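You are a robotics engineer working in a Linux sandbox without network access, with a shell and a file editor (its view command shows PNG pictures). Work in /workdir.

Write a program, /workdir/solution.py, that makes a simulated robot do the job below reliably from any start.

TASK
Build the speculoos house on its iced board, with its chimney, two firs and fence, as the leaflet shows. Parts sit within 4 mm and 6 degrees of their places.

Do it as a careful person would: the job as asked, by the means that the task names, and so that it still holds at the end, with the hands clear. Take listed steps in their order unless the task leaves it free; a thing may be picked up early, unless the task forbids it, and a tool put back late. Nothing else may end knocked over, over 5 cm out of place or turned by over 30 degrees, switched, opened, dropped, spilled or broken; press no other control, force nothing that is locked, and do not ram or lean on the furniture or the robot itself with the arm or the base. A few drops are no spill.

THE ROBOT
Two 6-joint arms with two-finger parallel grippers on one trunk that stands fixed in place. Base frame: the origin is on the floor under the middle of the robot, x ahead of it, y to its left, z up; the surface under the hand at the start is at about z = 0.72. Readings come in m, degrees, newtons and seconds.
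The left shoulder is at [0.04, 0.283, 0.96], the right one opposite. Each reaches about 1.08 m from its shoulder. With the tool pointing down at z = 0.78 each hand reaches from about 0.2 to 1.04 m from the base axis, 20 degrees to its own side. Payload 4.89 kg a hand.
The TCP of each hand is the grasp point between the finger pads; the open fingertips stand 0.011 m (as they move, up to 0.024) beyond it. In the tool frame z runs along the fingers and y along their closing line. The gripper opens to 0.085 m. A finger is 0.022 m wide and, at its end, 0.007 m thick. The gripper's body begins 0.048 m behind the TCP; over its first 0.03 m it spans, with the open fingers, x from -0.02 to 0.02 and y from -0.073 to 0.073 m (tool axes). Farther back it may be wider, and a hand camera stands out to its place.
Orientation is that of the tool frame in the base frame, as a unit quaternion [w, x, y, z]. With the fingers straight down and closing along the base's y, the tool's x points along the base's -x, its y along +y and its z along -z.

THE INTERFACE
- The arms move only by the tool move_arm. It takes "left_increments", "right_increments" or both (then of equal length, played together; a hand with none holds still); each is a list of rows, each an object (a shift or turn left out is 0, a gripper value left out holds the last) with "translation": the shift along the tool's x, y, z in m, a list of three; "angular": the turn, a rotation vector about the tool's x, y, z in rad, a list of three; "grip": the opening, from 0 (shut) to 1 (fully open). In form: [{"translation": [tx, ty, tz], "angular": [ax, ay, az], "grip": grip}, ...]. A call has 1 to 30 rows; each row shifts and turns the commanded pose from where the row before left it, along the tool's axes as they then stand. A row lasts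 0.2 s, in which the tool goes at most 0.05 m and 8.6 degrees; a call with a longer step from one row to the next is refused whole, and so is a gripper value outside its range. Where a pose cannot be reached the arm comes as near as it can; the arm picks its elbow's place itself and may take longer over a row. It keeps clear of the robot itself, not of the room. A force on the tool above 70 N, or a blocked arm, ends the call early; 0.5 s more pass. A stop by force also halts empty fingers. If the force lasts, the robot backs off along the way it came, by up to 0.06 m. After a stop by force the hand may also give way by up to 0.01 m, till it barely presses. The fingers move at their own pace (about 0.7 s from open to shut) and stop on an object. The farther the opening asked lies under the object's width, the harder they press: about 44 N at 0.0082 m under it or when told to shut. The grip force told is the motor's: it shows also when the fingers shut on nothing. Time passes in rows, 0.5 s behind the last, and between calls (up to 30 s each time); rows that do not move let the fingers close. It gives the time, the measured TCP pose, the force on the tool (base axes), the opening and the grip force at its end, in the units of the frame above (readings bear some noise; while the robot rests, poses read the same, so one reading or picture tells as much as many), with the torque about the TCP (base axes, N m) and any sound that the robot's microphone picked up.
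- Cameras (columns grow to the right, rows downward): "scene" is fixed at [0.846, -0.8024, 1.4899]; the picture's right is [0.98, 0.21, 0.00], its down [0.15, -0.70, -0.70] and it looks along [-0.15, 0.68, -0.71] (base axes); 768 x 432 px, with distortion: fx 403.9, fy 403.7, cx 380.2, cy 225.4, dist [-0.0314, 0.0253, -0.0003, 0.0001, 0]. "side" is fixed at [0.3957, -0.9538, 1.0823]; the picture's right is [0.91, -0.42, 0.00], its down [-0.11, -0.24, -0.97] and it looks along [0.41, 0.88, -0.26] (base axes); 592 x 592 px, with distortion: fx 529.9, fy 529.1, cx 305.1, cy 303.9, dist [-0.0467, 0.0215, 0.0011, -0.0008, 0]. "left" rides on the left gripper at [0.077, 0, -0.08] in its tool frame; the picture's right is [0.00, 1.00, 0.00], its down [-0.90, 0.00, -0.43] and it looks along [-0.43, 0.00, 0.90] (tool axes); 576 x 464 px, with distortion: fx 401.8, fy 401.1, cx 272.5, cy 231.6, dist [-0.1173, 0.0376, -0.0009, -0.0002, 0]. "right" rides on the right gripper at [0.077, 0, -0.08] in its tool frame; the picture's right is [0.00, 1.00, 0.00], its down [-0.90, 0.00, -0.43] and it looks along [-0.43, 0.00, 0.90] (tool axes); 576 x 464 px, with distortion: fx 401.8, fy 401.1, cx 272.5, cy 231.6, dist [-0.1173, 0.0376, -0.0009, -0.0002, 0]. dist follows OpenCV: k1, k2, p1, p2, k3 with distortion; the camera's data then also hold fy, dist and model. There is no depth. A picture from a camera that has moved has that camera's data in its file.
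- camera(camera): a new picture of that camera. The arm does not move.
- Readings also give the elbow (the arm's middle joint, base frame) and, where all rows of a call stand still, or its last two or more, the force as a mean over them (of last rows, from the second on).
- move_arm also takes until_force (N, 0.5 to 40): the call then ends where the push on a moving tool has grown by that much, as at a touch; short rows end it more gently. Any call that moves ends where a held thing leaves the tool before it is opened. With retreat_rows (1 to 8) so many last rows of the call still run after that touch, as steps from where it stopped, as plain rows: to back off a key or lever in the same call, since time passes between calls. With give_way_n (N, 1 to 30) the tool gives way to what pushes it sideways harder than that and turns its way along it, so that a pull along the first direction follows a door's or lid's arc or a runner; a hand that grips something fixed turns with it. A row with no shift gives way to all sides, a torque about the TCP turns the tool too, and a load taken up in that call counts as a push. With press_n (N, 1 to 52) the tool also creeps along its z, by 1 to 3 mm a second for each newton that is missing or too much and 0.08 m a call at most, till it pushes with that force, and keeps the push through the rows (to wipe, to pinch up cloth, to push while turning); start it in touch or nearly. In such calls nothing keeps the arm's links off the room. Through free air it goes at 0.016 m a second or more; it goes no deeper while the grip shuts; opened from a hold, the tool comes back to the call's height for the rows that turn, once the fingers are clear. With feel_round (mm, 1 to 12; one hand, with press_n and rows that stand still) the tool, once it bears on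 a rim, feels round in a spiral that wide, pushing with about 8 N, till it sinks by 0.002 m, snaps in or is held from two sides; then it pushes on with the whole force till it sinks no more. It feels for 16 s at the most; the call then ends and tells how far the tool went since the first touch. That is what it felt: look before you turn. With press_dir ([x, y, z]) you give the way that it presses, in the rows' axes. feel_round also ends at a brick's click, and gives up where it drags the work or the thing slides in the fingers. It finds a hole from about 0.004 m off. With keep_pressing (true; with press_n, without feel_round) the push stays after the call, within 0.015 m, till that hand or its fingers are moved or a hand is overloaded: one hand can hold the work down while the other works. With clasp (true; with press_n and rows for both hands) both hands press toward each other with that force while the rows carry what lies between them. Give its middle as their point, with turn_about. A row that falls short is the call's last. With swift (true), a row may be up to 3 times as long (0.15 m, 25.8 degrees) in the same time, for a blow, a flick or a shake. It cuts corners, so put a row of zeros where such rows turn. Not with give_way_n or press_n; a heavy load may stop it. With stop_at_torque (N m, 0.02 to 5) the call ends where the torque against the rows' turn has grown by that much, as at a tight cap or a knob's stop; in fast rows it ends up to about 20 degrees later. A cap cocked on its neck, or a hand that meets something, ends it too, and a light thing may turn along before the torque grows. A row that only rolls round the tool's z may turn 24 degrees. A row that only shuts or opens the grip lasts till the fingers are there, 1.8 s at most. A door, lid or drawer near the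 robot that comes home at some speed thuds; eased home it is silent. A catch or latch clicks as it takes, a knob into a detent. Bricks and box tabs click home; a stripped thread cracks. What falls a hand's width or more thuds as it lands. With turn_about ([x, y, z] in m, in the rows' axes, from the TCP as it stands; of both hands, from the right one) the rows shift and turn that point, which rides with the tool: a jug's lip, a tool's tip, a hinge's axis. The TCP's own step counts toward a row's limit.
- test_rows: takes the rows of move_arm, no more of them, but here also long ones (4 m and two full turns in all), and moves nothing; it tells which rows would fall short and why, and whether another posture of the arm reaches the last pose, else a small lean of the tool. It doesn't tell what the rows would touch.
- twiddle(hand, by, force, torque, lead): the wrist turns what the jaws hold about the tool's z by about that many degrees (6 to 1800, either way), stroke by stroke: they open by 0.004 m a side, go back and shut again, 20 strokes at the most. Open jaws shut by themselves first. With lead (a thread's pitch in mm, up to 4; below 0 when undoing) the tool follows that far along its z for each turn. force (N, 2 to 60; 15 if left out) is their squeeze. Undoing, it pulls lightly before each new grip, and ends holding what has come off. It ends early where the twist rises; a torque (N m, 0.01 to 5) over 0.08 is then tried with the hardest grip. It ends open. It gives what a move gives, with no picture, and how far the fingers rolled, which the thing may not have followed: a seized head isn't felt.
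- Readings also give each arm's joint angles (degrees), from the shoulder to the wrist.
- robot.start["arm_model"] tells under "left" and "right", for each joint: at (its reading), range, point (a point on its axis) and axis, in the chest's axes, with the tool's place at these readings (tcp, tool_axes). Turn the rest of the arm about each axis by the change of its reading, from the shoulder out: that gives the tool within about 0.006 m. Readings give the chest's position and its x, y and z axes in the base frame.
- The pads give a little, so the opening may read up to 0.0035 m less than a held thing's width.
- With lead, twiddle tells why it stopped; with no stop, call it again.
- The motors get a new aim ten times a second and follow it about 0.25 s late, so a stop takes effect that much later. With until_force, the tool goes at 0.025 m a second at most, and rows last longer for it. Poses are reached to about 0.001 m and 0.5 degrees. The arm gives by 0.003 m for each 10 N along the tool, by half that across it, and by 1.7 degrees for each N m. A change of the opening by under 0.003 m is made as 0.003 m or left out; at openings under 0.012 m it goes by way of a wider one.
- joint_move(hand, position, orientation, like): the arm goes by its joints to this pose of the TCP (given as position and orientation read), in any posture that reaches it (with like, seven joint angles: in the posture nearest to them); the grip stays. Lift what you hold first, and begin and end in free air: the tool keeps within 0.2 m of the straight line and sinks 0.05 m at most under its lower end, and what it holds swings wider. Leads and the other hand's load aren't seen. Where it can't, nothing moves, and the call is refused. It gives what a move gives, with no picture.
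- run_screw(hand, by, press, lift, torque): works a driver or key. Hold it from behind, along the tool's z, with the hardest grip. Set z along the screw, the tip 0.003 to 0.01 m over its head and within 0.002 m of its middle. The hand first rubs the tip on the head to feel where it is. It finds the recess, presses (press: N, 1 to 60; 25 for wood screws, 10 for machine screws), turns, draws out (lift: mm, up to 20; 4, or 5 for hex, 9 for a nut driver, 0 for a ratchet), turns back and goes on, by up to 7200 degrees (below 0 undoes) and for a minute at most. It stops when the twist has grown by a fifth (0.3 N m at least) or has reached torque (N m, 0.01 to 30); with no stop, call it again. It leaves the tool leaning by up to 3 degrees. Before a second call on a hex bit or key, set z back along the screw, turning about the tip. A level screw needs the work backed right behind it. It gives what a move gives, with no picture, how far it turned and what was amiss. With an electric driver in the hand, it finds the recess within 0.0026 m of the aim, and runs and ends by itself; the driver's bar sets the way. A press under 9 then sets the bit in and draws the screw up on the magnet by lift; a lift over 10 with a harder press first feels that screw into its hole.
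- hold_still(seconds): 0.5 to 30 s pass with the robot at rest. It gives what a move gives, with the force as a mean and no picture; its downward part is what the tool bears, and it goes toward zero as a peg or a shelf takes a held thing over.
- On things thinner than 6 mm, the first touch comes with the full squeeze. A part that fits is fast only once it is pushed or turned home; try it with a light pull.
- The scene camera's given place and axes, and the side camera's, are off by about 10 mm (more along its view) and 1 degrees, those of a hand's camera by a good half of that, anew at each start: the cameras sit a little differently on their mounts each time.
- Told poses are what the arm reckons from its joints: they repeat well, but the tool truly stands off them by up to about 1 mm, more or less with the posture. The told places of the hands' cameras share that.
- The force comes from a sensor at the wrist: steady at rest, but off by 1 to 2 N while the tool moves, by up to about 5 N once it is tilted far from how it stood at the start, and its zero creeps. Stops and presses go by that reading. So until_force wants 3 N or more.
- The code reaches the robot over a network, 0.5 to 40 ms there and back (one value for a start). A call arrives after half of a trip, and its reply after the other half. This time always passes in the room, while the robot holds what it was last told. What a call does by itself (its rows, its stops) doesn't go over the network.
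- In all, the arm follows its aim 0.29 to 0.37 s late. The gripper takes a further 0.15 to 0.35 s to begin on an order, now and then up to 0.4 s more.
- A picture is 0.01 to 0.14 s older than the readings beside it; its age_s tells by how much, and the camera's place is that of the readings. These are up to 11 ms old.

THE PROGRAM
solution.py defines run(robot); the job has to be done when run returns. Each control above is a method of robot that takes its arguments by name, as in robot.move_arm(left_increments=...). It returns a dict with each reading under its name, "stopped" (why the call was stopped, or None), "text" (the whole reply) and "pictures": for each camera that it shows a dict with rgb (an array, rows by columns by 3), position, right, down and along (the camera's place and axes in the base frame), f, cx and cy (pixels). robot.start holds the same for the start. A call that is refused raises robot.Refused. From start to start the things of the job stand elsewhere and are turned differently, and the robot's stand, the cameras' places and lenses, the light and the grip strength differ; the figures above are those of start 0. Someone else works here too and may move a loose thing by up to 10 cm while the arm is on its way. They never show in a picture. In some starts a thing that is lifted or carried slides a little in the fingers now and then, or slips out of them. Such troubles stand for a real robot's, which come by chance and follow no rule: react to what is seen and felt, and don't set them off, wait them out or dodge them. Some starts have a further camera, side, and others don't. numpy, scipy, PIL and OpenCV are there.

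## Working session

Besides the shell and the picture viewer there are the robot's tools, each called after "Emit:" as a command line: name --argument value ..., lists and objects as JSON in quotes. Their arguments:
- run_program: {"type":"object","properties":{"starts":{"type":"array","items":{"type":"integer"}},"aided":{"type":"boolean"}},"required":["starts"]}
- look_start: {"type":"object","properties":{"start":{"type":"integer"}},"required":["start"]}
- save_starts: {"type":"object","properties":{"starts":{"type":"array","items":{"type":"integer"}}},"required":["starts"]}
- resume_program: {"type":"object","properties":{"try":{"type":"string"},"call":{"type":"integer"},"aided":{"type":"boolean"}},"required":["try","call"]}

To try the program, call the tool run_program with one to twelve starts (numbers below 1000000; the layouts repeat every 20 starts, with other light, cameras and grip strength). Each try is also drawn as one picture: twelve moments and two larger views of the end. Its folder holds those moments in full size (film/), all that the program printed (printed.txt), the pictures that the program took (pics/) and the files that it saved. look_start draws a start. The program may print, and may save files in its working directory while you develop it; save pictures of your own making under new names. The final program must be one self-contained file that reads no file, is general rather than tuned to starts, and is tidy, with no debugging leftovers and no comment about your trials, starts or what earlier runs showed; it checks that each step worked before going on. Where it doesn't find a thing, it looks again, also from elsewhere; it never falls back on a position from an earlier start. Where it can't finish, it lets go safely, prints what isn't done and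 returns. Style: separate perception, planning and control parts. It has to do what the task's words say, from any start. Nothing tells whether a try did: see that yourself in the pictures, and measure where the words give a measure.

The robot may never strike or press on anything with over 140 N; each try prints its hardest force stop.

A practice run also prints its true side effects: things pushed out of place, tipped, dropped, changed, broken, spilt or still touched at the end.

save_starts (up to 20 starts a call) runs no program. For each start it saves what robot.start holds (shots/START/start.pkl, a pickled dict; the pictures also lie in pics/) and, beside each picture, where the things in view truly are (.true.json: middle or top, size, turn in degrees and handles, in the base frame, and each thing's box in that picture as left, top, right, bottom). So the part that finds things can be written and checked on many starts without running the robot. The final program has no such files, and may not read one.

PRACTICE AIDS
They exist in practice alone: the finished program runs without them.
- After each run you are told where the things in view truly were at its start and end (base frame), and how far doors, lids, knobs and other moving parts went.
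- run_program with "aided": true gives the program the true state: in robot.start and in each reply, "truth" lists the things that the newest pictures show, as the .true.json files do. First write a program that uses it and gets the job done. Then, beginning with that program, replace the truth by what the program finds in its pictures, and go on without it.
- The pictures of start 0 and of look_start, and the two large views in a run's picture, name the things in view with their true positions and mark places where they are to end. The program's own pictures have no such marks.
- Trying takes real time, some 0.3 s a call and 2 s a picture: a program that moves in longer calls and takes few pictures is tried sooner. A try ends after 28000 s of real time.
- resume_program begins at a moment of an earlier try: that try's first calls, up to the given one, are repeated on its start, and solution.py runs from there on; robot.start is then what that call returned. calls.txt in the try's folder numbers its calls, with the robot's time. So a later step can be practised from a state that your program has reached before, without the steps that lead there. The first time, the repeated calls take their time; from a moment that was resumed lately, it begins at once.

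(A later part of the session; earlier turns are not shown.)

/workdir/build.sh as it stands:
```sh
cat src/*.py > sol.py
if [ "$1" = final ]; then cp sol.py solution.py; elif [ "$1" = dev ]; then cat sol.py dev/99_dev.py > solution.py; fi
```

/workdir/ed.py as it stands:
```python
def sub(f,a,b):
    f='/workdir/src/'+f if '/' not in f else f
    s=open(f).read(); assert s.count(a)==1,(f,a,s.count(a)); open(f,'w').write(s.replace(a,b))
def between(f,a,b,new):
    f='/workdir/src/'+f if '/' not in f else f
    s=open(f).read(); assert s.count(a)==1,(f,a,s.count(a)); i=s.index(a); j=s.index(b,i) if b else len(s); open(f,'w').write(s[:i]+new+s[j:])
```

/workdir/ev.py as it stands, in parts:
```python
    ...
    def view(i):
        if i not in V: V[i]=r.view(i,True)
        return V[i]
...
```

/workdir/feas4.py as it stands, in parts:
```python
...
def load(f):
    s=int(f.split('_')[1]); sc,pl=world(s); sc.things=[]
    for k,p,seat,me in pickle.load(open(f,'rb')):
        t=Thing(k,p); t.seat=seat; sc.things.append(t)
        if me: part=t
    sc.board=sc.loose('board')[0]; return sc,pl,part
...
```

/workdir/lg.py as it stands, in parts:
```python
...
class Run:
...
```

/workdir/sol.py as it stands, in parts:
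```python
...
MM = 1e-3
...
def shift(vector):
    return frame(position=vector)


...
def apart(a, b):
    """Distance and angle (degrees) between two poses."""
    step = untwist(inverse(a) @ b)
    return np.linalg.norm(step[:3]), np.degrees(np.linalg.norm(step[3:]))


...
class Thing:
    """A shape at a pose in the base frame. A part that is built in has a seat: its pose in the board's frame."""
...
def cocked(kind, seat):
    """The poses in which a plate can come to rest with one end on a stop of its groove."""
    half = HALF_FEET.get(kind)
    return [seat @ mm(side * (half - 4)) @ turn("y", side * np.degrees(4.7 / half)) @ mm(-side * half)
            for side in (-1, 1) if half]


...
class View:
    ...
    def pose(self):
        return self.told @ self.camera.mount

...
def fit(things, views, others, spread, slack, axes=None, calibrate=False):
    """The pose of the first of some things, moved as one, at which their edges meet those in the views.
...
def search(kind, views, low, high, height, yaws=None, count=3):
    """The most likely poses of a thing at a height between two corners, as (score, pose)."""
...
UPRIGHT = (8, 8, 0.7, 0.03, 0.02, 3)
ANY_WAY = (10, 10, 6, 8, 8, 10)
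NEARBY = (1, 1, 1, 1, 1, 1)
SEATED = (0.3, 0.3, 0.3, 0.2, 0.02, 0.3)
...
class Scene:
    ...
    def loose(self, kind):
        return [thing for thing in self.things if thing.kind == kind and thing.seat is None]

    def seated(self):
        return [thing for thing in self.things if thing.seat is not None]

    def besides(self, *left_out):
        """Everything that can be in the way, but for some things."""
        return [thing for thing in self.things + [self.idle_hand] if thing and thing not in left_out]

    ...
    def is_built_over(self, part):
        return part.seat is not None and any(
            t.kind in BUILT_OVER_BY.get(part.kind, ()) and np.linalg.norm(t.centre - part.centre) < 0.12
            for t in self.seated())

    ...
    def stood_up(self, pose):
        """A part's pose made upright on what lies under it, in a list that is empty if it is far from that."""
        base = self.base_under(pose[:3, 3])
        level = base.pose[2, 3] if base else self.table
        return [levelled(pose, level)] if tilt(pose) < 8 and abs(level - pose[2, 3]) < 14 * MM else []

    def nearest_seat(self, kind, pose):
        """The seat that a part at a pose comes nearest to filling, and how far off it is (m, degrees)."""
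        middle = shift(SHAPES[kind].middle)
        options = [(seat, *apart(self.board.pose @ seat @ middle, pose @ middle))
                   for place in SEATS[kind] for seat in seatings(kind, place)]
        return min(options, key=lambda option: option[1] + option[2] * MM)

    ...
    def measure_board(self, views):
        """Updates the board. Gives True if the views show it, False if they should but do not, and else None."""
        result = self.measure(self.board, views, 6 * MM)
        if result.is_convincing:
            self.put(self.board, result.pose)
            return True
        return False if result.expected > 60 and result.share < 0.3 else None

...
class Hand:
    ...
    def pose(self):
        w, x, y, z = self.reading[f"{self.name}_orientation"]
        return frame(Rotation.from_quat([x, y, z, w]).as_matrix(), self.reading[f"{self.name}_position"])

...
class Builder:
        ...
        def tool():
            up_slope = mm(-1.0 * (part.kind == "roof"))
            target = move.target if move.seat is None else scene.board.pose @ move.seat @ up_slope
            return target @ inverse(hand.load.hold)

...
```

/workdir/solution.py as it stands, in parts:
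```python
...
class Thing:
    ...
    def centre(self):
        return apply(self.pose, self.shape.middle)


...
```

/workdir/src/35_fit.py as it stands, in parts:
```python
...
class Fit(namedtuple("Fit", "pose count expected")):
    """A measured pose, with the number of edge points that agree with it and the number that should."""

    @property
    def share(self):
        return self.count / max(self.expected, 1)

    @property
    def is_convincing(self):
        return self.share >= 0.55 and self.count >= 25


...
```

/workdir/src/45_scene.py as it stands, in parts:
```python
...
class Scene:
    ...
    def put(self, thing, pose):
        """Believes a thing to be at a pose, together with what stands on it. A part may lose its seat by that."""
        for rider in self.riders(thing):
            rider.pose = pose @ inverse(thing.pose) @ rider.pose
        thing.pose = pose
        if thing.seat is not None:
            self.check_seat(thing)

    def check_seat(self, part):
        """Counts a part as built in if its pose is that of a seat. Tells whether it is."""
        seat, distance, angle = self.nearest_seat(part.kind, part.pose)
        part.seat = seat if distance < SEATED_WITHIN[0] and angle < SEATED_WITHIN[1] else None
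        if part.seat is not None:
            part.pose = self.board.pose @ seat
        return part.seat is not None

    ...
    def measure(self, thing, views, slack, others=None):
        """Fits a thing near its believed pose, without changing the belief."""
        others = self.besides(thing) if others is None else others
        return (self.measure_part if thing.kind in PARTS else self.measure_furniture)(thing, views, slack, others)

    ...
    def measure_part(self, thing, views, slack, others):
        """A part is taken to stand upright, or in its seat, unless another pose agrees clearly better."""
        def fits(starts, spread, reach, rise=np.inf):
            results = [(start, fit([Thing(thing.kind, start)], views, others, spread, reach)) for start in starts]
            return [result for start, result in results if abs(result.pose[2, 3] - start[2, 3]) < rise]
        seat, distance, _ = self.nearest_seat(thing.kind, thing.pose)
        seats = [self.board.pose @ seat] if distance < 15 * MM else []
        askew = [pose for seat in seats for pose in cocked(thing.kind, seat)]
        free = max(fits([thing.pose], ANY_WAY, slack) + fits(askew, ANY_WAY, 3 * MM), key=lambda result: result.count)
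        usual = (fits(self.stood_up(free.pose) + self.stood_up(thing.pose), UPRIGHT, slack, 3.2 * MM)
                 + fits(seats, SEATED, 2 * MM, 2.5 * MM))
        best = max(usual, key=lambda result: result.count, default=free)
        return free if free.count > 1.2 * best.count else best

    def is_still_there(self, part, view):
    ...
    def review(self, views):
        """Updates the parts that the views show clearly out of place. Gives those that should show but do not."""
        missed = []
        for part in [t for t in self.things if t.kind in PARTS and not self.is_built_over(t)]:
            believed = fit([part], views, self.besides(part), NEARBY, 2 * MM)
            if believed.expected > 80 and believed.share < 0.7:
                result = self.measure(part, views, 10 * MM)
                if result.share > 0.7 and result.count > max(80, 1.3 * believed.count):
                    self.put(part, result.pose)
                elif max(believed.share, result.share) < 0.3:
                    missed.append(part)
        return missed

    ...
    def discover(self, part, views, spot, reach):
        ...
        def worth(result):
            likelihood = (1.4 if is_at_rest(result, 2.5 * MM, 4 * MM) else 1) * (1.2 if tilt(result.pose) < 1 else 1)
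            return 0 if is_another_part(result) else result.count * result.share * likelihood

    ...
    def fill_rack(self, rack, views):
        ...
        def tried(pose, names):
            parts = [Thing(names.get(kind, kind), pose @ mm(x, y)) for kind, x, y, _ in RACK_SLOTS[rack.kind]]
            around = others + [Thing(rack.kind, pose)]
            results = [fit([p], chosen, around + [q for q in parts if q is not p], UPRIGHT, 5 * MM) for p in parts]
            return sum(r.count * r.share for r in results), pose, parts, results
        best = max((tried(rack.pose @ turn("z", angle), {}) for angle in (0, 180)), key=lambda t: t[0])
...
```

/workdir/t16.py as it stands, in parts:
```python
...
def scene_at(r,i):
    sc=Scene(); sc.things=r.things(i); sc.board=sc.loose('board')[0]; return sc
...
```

```bash
cd /workdir && awk '$1>745 && $1<804' runs/018_start185/trace.txt | cut -c1-150; echo; awk '$1>520 && $1<760' runs/018_start189/trace.txt | grep -v -E "there|tries" | cut -c1-140
```

```text
 748.0    measure board [74] [0.  0.1 0.1] [ 0.   0.  -0.1] 106/109 
 748.0    held pointed fir 74 [-0.1  0.3 -0. ] [-0.  0.  0.] 45/59
 764.9    TRUE in hand pointed fir [-0.1 -0.4 -2.8  5.8]
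 771.5    TRUE in hand pointed fir [-24.2  -0.8 -24.1  45.8]
 773.6    TRUE in hand pointed fir [-35.1  -0.9 -21.2  64.8]
 773.6    felt off [ 0.6 -0.1  0.8] free sq 2.7
 784.2    measure board [75, 76] [-0.3  0.3  0.2] [0.  0.  0.1] 159/169 
 784.2    measure pointed fir [75, 76] [10.5 -0.9  1.1] [-0.  -0.  -2.6] 52/246 err [ -1. -47.  22.] tilt 0/110 yaw -3
 803.1    base True [77, 78, 79]
 803.1 NOTE found # pointed fir [77, 78, 79] [ 459.2 -179.4  769.7] y-91.5 t[-69.7   0.8] 685/849 err [-1. -0.  0.] tilt 110/110 yaw -2
 803.1 SETBACK Setback the pointed fir does not sit right
 803.1 TAKE pointed fir right [ 459.2 -179.4  769.7] y-91.5 t[-69.7   0.8] spot [-22.   0.  46.] lean 50 w7

 523.1    felt off [ 0.2 -0.1  5.2] stopped sq 4.9
 534.0    measure board [52, 53] [ 0.3 -0.3  0.5] [0. 0. 0.] 215/215 
 534.0    measure side wall [52, 53] [-1.2  0.1  1.3] [-0.   0.  -0.5] 403/422 err [0. 0. 2.] tilt 0/0 yaw -0
 534.0 PLACED
 534.0 TAKE roof left [ 627.1 -368.1  733.8] y117.9 t[-1.6 -7.4] spot [12.  0. 24.] lean 20 w24
 549.2    measure roof [54, 55] [ 0.9 -1.3 -4.9] [1.3 1.6 0.1] 695/968 err [-0.  0.  1.] tilt 7/6 yaw -0
 553.0    measure roof [54, 55, 56] [ 0.2 -0.  -0.1] [ 0.1 -0.2 -0.2] 1211/1443 err [-0.  1.  1.] tilt 7/6 yaw -0
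 563.6    TRUE in hand roof [-0.8  0.1  0.5 -1. ]
 578.0    measure board [57] [-1.6  2.5  0.6] [ 0.1 -0.  -0.2] 251/373 
 581.9    measure board [58] [ 0.3  0.1 -0.1] [-0.   0.   0.4] 176/343 
 581.9    held roof 58 [-0.1  0.   0. ] [0.  0.  0.1] 156/246
 589.1    felt off [ 0.9 -0.2  2.5] stopped sq 11.3
 599.7    measure board [59, 60] [ 1.7 -0.6 -0.9] [-0.   0.   0.5] 158/205 
 599.7    measure roof [59, 60] [ 0.4 -1.7 -0.8] [-0.1  0.  -0.2] 674/763 err [ 0.  1. -0.] tilt 42/42 yaw -0
 599.7 PLACED
 608.9 TAKE roof right [ 835.6 -346.5  731. ] y-90.3 t[ 0. -0.] spot [12.  0. 22.] lean 0 w24
 617.7    measure roof [61] [-0.4  1.6 -1.4] [ 0. -0. -0.] 323/358 err [ 0. -1.  1.] tilt 0/0 yaw -0
 621.2    measure roof [61, 62] [-0.8 -0.2  0.1] [-0. -0.  0.] 414/489 err [ 0. -0.  1.] tilt 0/0 yaw -0
 633.0    TRUE in hand roof [-0.   0.   0.1 -0.1]
 634.9    !! heard: thud
 634.9    stop stopped in row 5 (right hand): the held thing left the tool; the commanded pose is now the measured one
 635.9 SETBACK Setback the roof slipped out of the fingers
 653.7    base True [63, 64, 65]
 653.7 NOTE found # roof [63, 64, 65] [ 837.9 -345.9  729.3] y-91.0 t[ 0. -0.] 866/921 err [-0.  0.  1.] tilt 0/0 yaw 0
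 653.7    review [63, 64, 65] missed [] seated 5
 653.7 INSPECT
 677.4    measure board [66, 67, 68] [ 0.8 -1.4 -0.1] [-0.  -0.  -0.2] 973/974 
 677.4    review [66, 67, 68] missed [] seated 5
 677.4 TAKE roof right [ 837.9 -345.9  729.3] y-91.0 t[ 0. -0.] spot [12.  0. 22.] lean 0 w24
 687.7    measure roof [69] [0.  0.1 0.8] [0.  0.  0.2] 335/345 err [0. 0. 1.] tilt 0/0 yaw 0
 692.4    measure roof [69, 70] [ 0.  -0.1 -0.4] [-0.  -0.  -0.1] 590/598 err [-0.  0.  1.] tilt 0/0 yaw 0
 702.0    TRUE in hand roof [ 0.2  0.5 -0.2 -0.1]
 710.8    measure board [71] [ 0.3 -0.6  0.2] [ 0.   0.  -0.1] 119/121 
 714.5    measure board [72] [0.6 1.1 0.9] [-0.   0.   0.5] 231/405 
 714.5    held roof 72 [-0.2  0.1  0. ] [ 0.  0. -0.] 282/331
 722.8    felt off [ 0.6 -0.2  2. ] stopped sq 10.1
 734.6    measure board [73, 74] [ 0.1 -0.7 -0.7] [ 0.  -0.  -0.5] 311/313 
 734.6    measure roof [73, 74] [1.4 0.7 0. ] [ 0.3 -0.  -0.5] 517/662 err [-0. -1. -0.] tilt 42/42 yaw 0
 734.6 PLACED
 734.6 TAKE chimney right [ 667.6 -239.9  730.6] y90.1 t[0. 0.] spot [ 0.  0. 32.] lean 0 w36
 742.4    measure chimney [75] [-0.8 -1.3 -0.5] [ 0.   0.  -0.5] 225/234 err [-0. -1.  1.] tilt 0/0 yaw -0
 745.6    measure chimney [75, 76] [ 0.1  0.1 -0.1] [ 0.  -0.  -0.2] 389/397 err [-0. -1.  1.] tilt 0/0 yaw -1
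 754.9    TRUE in hand chimney [-0.2  0.3  0.7 -0.1]
```

```bash
cd /workdir; cat > t45.py <<'EOF'
from t16 import *
import sys,re
out=[]
for d in sorted(glob.glob('runs/01[5-8]_*'))[int(sys.argv[1])::2]:
    if '017_start161' in d: continue
    r=Run(os.path.basename(d)); L=open(d+'/trace.txt').read().split('\n')
    for k,l in enumerate(L):
        m=re.search(r'measure (.*?) \[([\d, ]+)\].*tilt \d+/(\d+)',l)
        if m and m.group(1)!='board' and 'measure board' in L[k-1] and ('PLACED' in L[k+1] or 'does not sit' in L[k+1]):
            kind=m.group(1); ids=[int(a) for a in m.group(2).split(',')]
            sc=scene_at(r,ids[-1]); sc.table=r.log[ids[-1]]['table']; views=[r.view(i) for i in ids]; sc.measure_board(views)
            part=min(sc.loose(kind),key=lambda t:np.linalg.norm(t.centre-views[0].tool[:3,3])); others=sc.besides(part)
            def fits(starts,spread,reach,rise=np.inf):
                R=[(s,fit([Thing(kind,s)],views,others,spread,reach)) for s in starts]; return [x for s,x in R if abs(x.pose[2,3]-s[2,3])<rise]
            seat,dist,_=sc.nearest_seat(kind,part.pose)
            if dist>.015: continue
            seats=[sc.board.pose@seat]
            free=fits([part.pose],ANY_WAY,8*MM)+fits(cocked(kind,seats[0]),ANY_WAY,3*MM); f0=max(free,key=lambda x:x.count)
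            usual=fits(sc.stood_up(f0.pose)+sc.stood_up(part.pose),UPRIGHT,8*MM,3.2*MM)+fits(seats,SEATED,2*MM,2.5*MM)
            row=lambda x:(x.count,x.share,*sc.nearest_seat(kind,x.pose)[1:])
            out.append(('post',d[5:],kind,ids,int(m.group(3))-(42 if kind=='roof' else 0),[row(x) for x in free],[row(x) for x in usual]))
        m=re.search(r'review \[([\d, ]+)\] missed \[\] seated 13',l)
        if m:
            ids=[int(a) for a in m.group(1).split(',')]; sc=scene_at(r,ids[-1]); sc.table=r.log[ids[-1]]['table']; views=[r.view(i) for i in ids]; sc.measure_board(views)
            for p in sc.seated():
                if not sc.is_built_over(p):
                    b=fit([p],views,sc.besides(p),NEARBY,2*MM); mid=shift(p.shape.middle); out.append(('end',d[5:],p.kind,ids,b.count,b.share,*apart(b.pose@mid,p.pose@mid)))
pickle.dump(out,open('/tmp/t45_%s.pk'%sys.argv[1],'wb'))
EOF
cat > t46.py <<'EOF'
import pickle,numpy as np
D=sum((pickle.load(open('/tmp/t45_%d.pk'%i,'rb')) for i in (0,1)),[])
W=lambda x:x[0]*x[1]; off=lambda x:x[2]>.003 or x[3]>4
P=[d for d in D if d[0]=='post' and d[6]]; print(len(P))
for _,run,kind,ids,tilt,free,usual in P:
    f,u=max(free,key=W),max(usual,key=W); f0,u0=max(free),max(usual)
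    if abs(tilt)>2 or (off(f) and W(f)>1.1*W(u)) or off(u): print(run[:3],run[-3:],kind,'true',tilt,'old %.2f new %.2f'%(f0[0]/max(u0[0],1),W(f)/max(W(u),1)),'free %.1f %.1f'%(f[2]*1e3,f[3]),'usual %.1f %.1f sh %.2f'%(u[2]*1e3,u[3],u[1]))
print('roof offsets',np.sort([round(max(d[6],key=W)[2]*1e3,1) for d in P if d[2]=='roof'])[-8:])
E=[d for d in D if d[0]=='end']; print(len(E))
for d in E:
    if d[7]>2 or d[6]>.0022: print(d[1],d[2],d[4],'%.2f %.1f mm %.1f deg'%(d[5],d[6]*1e3,d[7]))
EOF
export OMP_NUM_THREADS=1; (timeout 540 python3 t45.py 0 & timeout 540 python3 t45.py 1; wait) 2>&1 | tail -5; python3 t46.py
```

```text
622
015 122 door gable true 4 old 1.45 new 1.89 free 6.1 4.0 usual 3.2 0.3 sh 0.69
015 122 fence true 7 old 1.51 new 2.04 free 5.0 7.0 usual 3.1 1.4 sh 0.70
015 134 door gable true 4 old 1.47 new 1.99 free 5.9 4.1 usual 3.2 0.5 sh 0.69
016 146 fence true 7 old 1.66 new 2.13 free 7.5 8.4 usual 1.7 0.2 sh 0.72
016 148 fence true 7 old 1.81 new 2.19 free 5.4 5.9 usual 0.9 1.4 sh 0.69
016 150 fence true 6 old 1.27 new 1.64 free 5.0 5.7 usual 2.7 0.0 sh 0.70
016 152 window gable true 4 old 1.46 new 1.78 free 5.6 3.7 usual 4.8 0.4 sh 0.75
016 152 window gable true 4 old 1.47 new 1.87 free 6.2 4.0 usual 2.7 0.2 sh 0.73
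017 164 forked fir true 1 old 1.03 new 1.12 free 5.0 1.9 usual 1.0 0.5 sh 0.57
017 167 fence true 6 old 1.85 new 2.74 free 4.9 6.7 usual 0.8 0.1 sh 0.59
018 180 fence true 7 old 1.01 new 1.39 free 5.9 6.6 usual 2.8 0.1 sh 0.66
018 184 fence true 7 old 1.28 new 1.61 free 4.0 7.8 usual 1.5 0.0 sh 0.70
018 186 door gable true 4 old 1.46 new 1.83 free 5.3 3.8 usual 3.1 0.4 sh 0.73
018 186 fence true 0 old 1.21 new 1.17 free 1.3 4.7 usual 1.3 0.3 sh 0.85
015 129 window gable true 4 old 1.53 new 1.76 free 5.3 3.9 usual 4.1 0.1 sh 0.77
015 137 fence true 6 old 1.81 new 2.62 free 3.7 7.5 usual 2.3 2.0 sh 0.61
015 139 window gable true 4 old 1.64 new 2.35 free 6.3 4.5 usual 2.2 0.2 sh 0.66
016 145 window gable true 4 old 1.35 new 1.84 free 5.9 3.9 usual 2.8 0.3 sh 0.68
016 147 roof true 0 old 1.38 new 1.58 free 7.9 3.9 usual 3.1 0.2 sh 0.62
016 151 fence true 0 old 1.17 new 1.16 free 5.8 3.9 usual 2.7 1.3 sh 0.81
016 153 fence true 7 old 2.11 new 3.49 free 4.7 7.0 usual 0.8 0.4 sh 0.58
017 163 fence true 7 old 1.25 new 1.66 free 5.5 7.9 usual 2.8 0.9 sh 0.74
017 165 window gable true 4 old 1.32 new 1.70 free 5.7 3.8 usual 2.7 0.9 sh 0.67
018 181 fence true 7 old 1.45 new 1.57 free 4.2 7.0 usual 0.7 0.0 sh 0.68
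roof offsets [1.7 1.7 1.7 1.8 1.9 2.  2.8 3.1]
230
015_start122 chimney 386 0.89 2.7 mm 0.6 deg
015_start136 chimney 324 0.93 2.5 mm 0.6 deg
016_start148 chimney 292 0.89 2.5 mm 0.8 deg
016_start156 chimney 299 0.94 2.4 mm 1.2 deg
017_start176 chimney 319 0.94 2.2 mm 1.0 deg
018_start180 fence 425 0.93 2.9 mm 4.3 deg
018_start180 fence 364 0.88 1.2 mm 2.0 deg
015_start129 chimney 396 0.88 2.3 mm 0.3 deg
016_start151 fence 311 0.90 1.7 mm 2.1 deg
016_start157 fence 391 0.90 2.4 mm 0.9 deg
017_start174 fence 436 0.90 3.1 mm 0.5 deg
018_start181 chimney 454 0.93 2.7 mm 0.6 deg
```

```bash
cd /workdir && cat > /tmp/e3.py <<'EOF'
import sys; sys.path.insert(0,'/workdir')
from ed import *
sub('35_fit.py','''    @property
    def is_convincing(self):''','''    @property
    def support(self):
        return self.count * self.share

    @property
    def is_convincing(self):''')
f='45_scene.py'
sub(f,'''        return free if free.count > 1.2 * best.count else best
''','''        sits_askew = seats and free.support > 1.27 * best.support
        return free if sits_askew or free.count > 1.2 * best.count else best
''')
sub(f,'''            if believed.expected > 80 and believed.share < 0.7:
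                result = self.measure(part, views, 10 * MM)
                if result.share > 0.7 and result.count > max(80, 1.3 * believed.count):
''','''            has_turned = apart(believed.pose, part.pose)[1] > 3
            if believed.expected > 80 and (believed.share < 0.7 or has_turned):
                result = self.measure(part, views, 10 * MM)
                if result.share > 0.7 and result.count > max(80, (0.9 if has_turned else 1.3) * believed.count):
''')
sub(f,'result.count * result.share * likelihood','result.support * likelihood')
sub(f,'sum(r.count * r.share for r in results)','sum(r.support for r in results)')
EOF
python3 /tmp/e3.py && sh build.sh final && awk 'length>120{print FILENAME": "FNR}' solution.py; cat > t47.py <<'EOF'
from t16 import *
r=Run('018_start180')
ids=[86,87]; sc=scene_at(r,87); sc.table=r.log[87]['table']; views=[r.view(i) for i in ids]; sc.measure_board(views)
p=min(sc.loose('fence'),key=lambda t:np.linalg.norm(t.centre[:2]-(.775,-.1))); res=sc.measure(p,views,8*MM); sc.put(p,res.pose); print('after release: seated',sc.check_seat(p),tilt(res.pose))
for n,ids in (('018_start180',[94,95,96]),('018_start183',[97,98,99]),('018_start187',[94,95,96])):
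    r=Run(n); sc=scene_at(r,ids[-1]); sc.table=r.log[ids[-1]]['table']; views=[r.view(i) for i in ids]; sc.measure_board(views); print(n,sc.review(views),len(sc.seated()))
EOF
OMP_NUM_THREADS=1 python3 t47.py; sed -n 1,20p solution.py; grep -n -i -E "print\(|open\(|pickle|truth|debug|trial |start [0-9]" solution.py; rm -rf keep/src_019; cp -r src keep/src_019; cat endchk.py | head -30
```

```text
after release: seated False 6.643635348228775
018_start180 [] 12
018_start183 [] 13
018_start187 [] 13
"""Builds the speculoos house on its iced board, in the order of the leaflet.

The file has five parts: geometry (solids and the drawings of the kit), perception (finding and measuring things
with the hand cameras), planning (reach, clearance, grasps and paths), control (guarded moves and grips) and the job.
Lengths are in metres, except in the drawings, which are in millimetres.
"""
import itertools
from collections import Counter, namedtuple
from contextlib import suppress
from functools import cached_property, lru_cache

import cv2
import numpy as np
from scipy.spatial.transform import Rotation

MM = 1e-3
UP = np.array([0.0, 0.0, 1.0])
HANDS = ("left", "right")


658:                 for view in views for trial in trials]
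2123:        print(f"Stopped, because {trouble}. Not built in: {', '.join(builder.unfinished()) or 'nothing'}.")
# deviations of the parts from their seats, from the last truth of aided logs:  python3 endchk.py 014
from lg import *
import sys
def deviations(tr):
    b=[t for t in tr if NAMES.get(t['name'])=='board'][0]; B=shift((*b['centre'][:2],.732))@turn('z',b['yaw']); out=[]
    for t in tr:
        k=NAMES.get(t['name'])
        if k not in PARTS: continue
        c=np.array(t['centre']); s=min(SEATS[k],key=lambda s:np.linalg.norm(apply(B@s,SHAPES[k].middle)-c))
        d=apply(inverse(B),c)-apply(s,SHAPES[k].middle); yaw=(t['yaw']-heading(B@s)+90)%180-90
        out.append((np.linalg.norm(d)*1e3,k,(d*1e3).round(1),round(yaw),round(t.get('tilt',tilt(s))-tilt(s))))
    return out
if __name__=='__main__':
  for d in sorted(glob.glob(f'runs/{sys.argv[1]}_*')):
    r=Run(os.path.basename(d)); tr=max([e['truth'] for e in r.log[-3:]][::-1],key=len); o=sorted(deviations(tr),key=lambda x:-x[0])
    print(d.split('start')[-1],len(o),'|'.join(' %s %.1f %s y%d t%d'%(x[1],x[0],x[2],x[3],x[4]) for x in o[:3]),'| max angle',max(max(abs(x[3]),abs(x[4])) for x in o))
```

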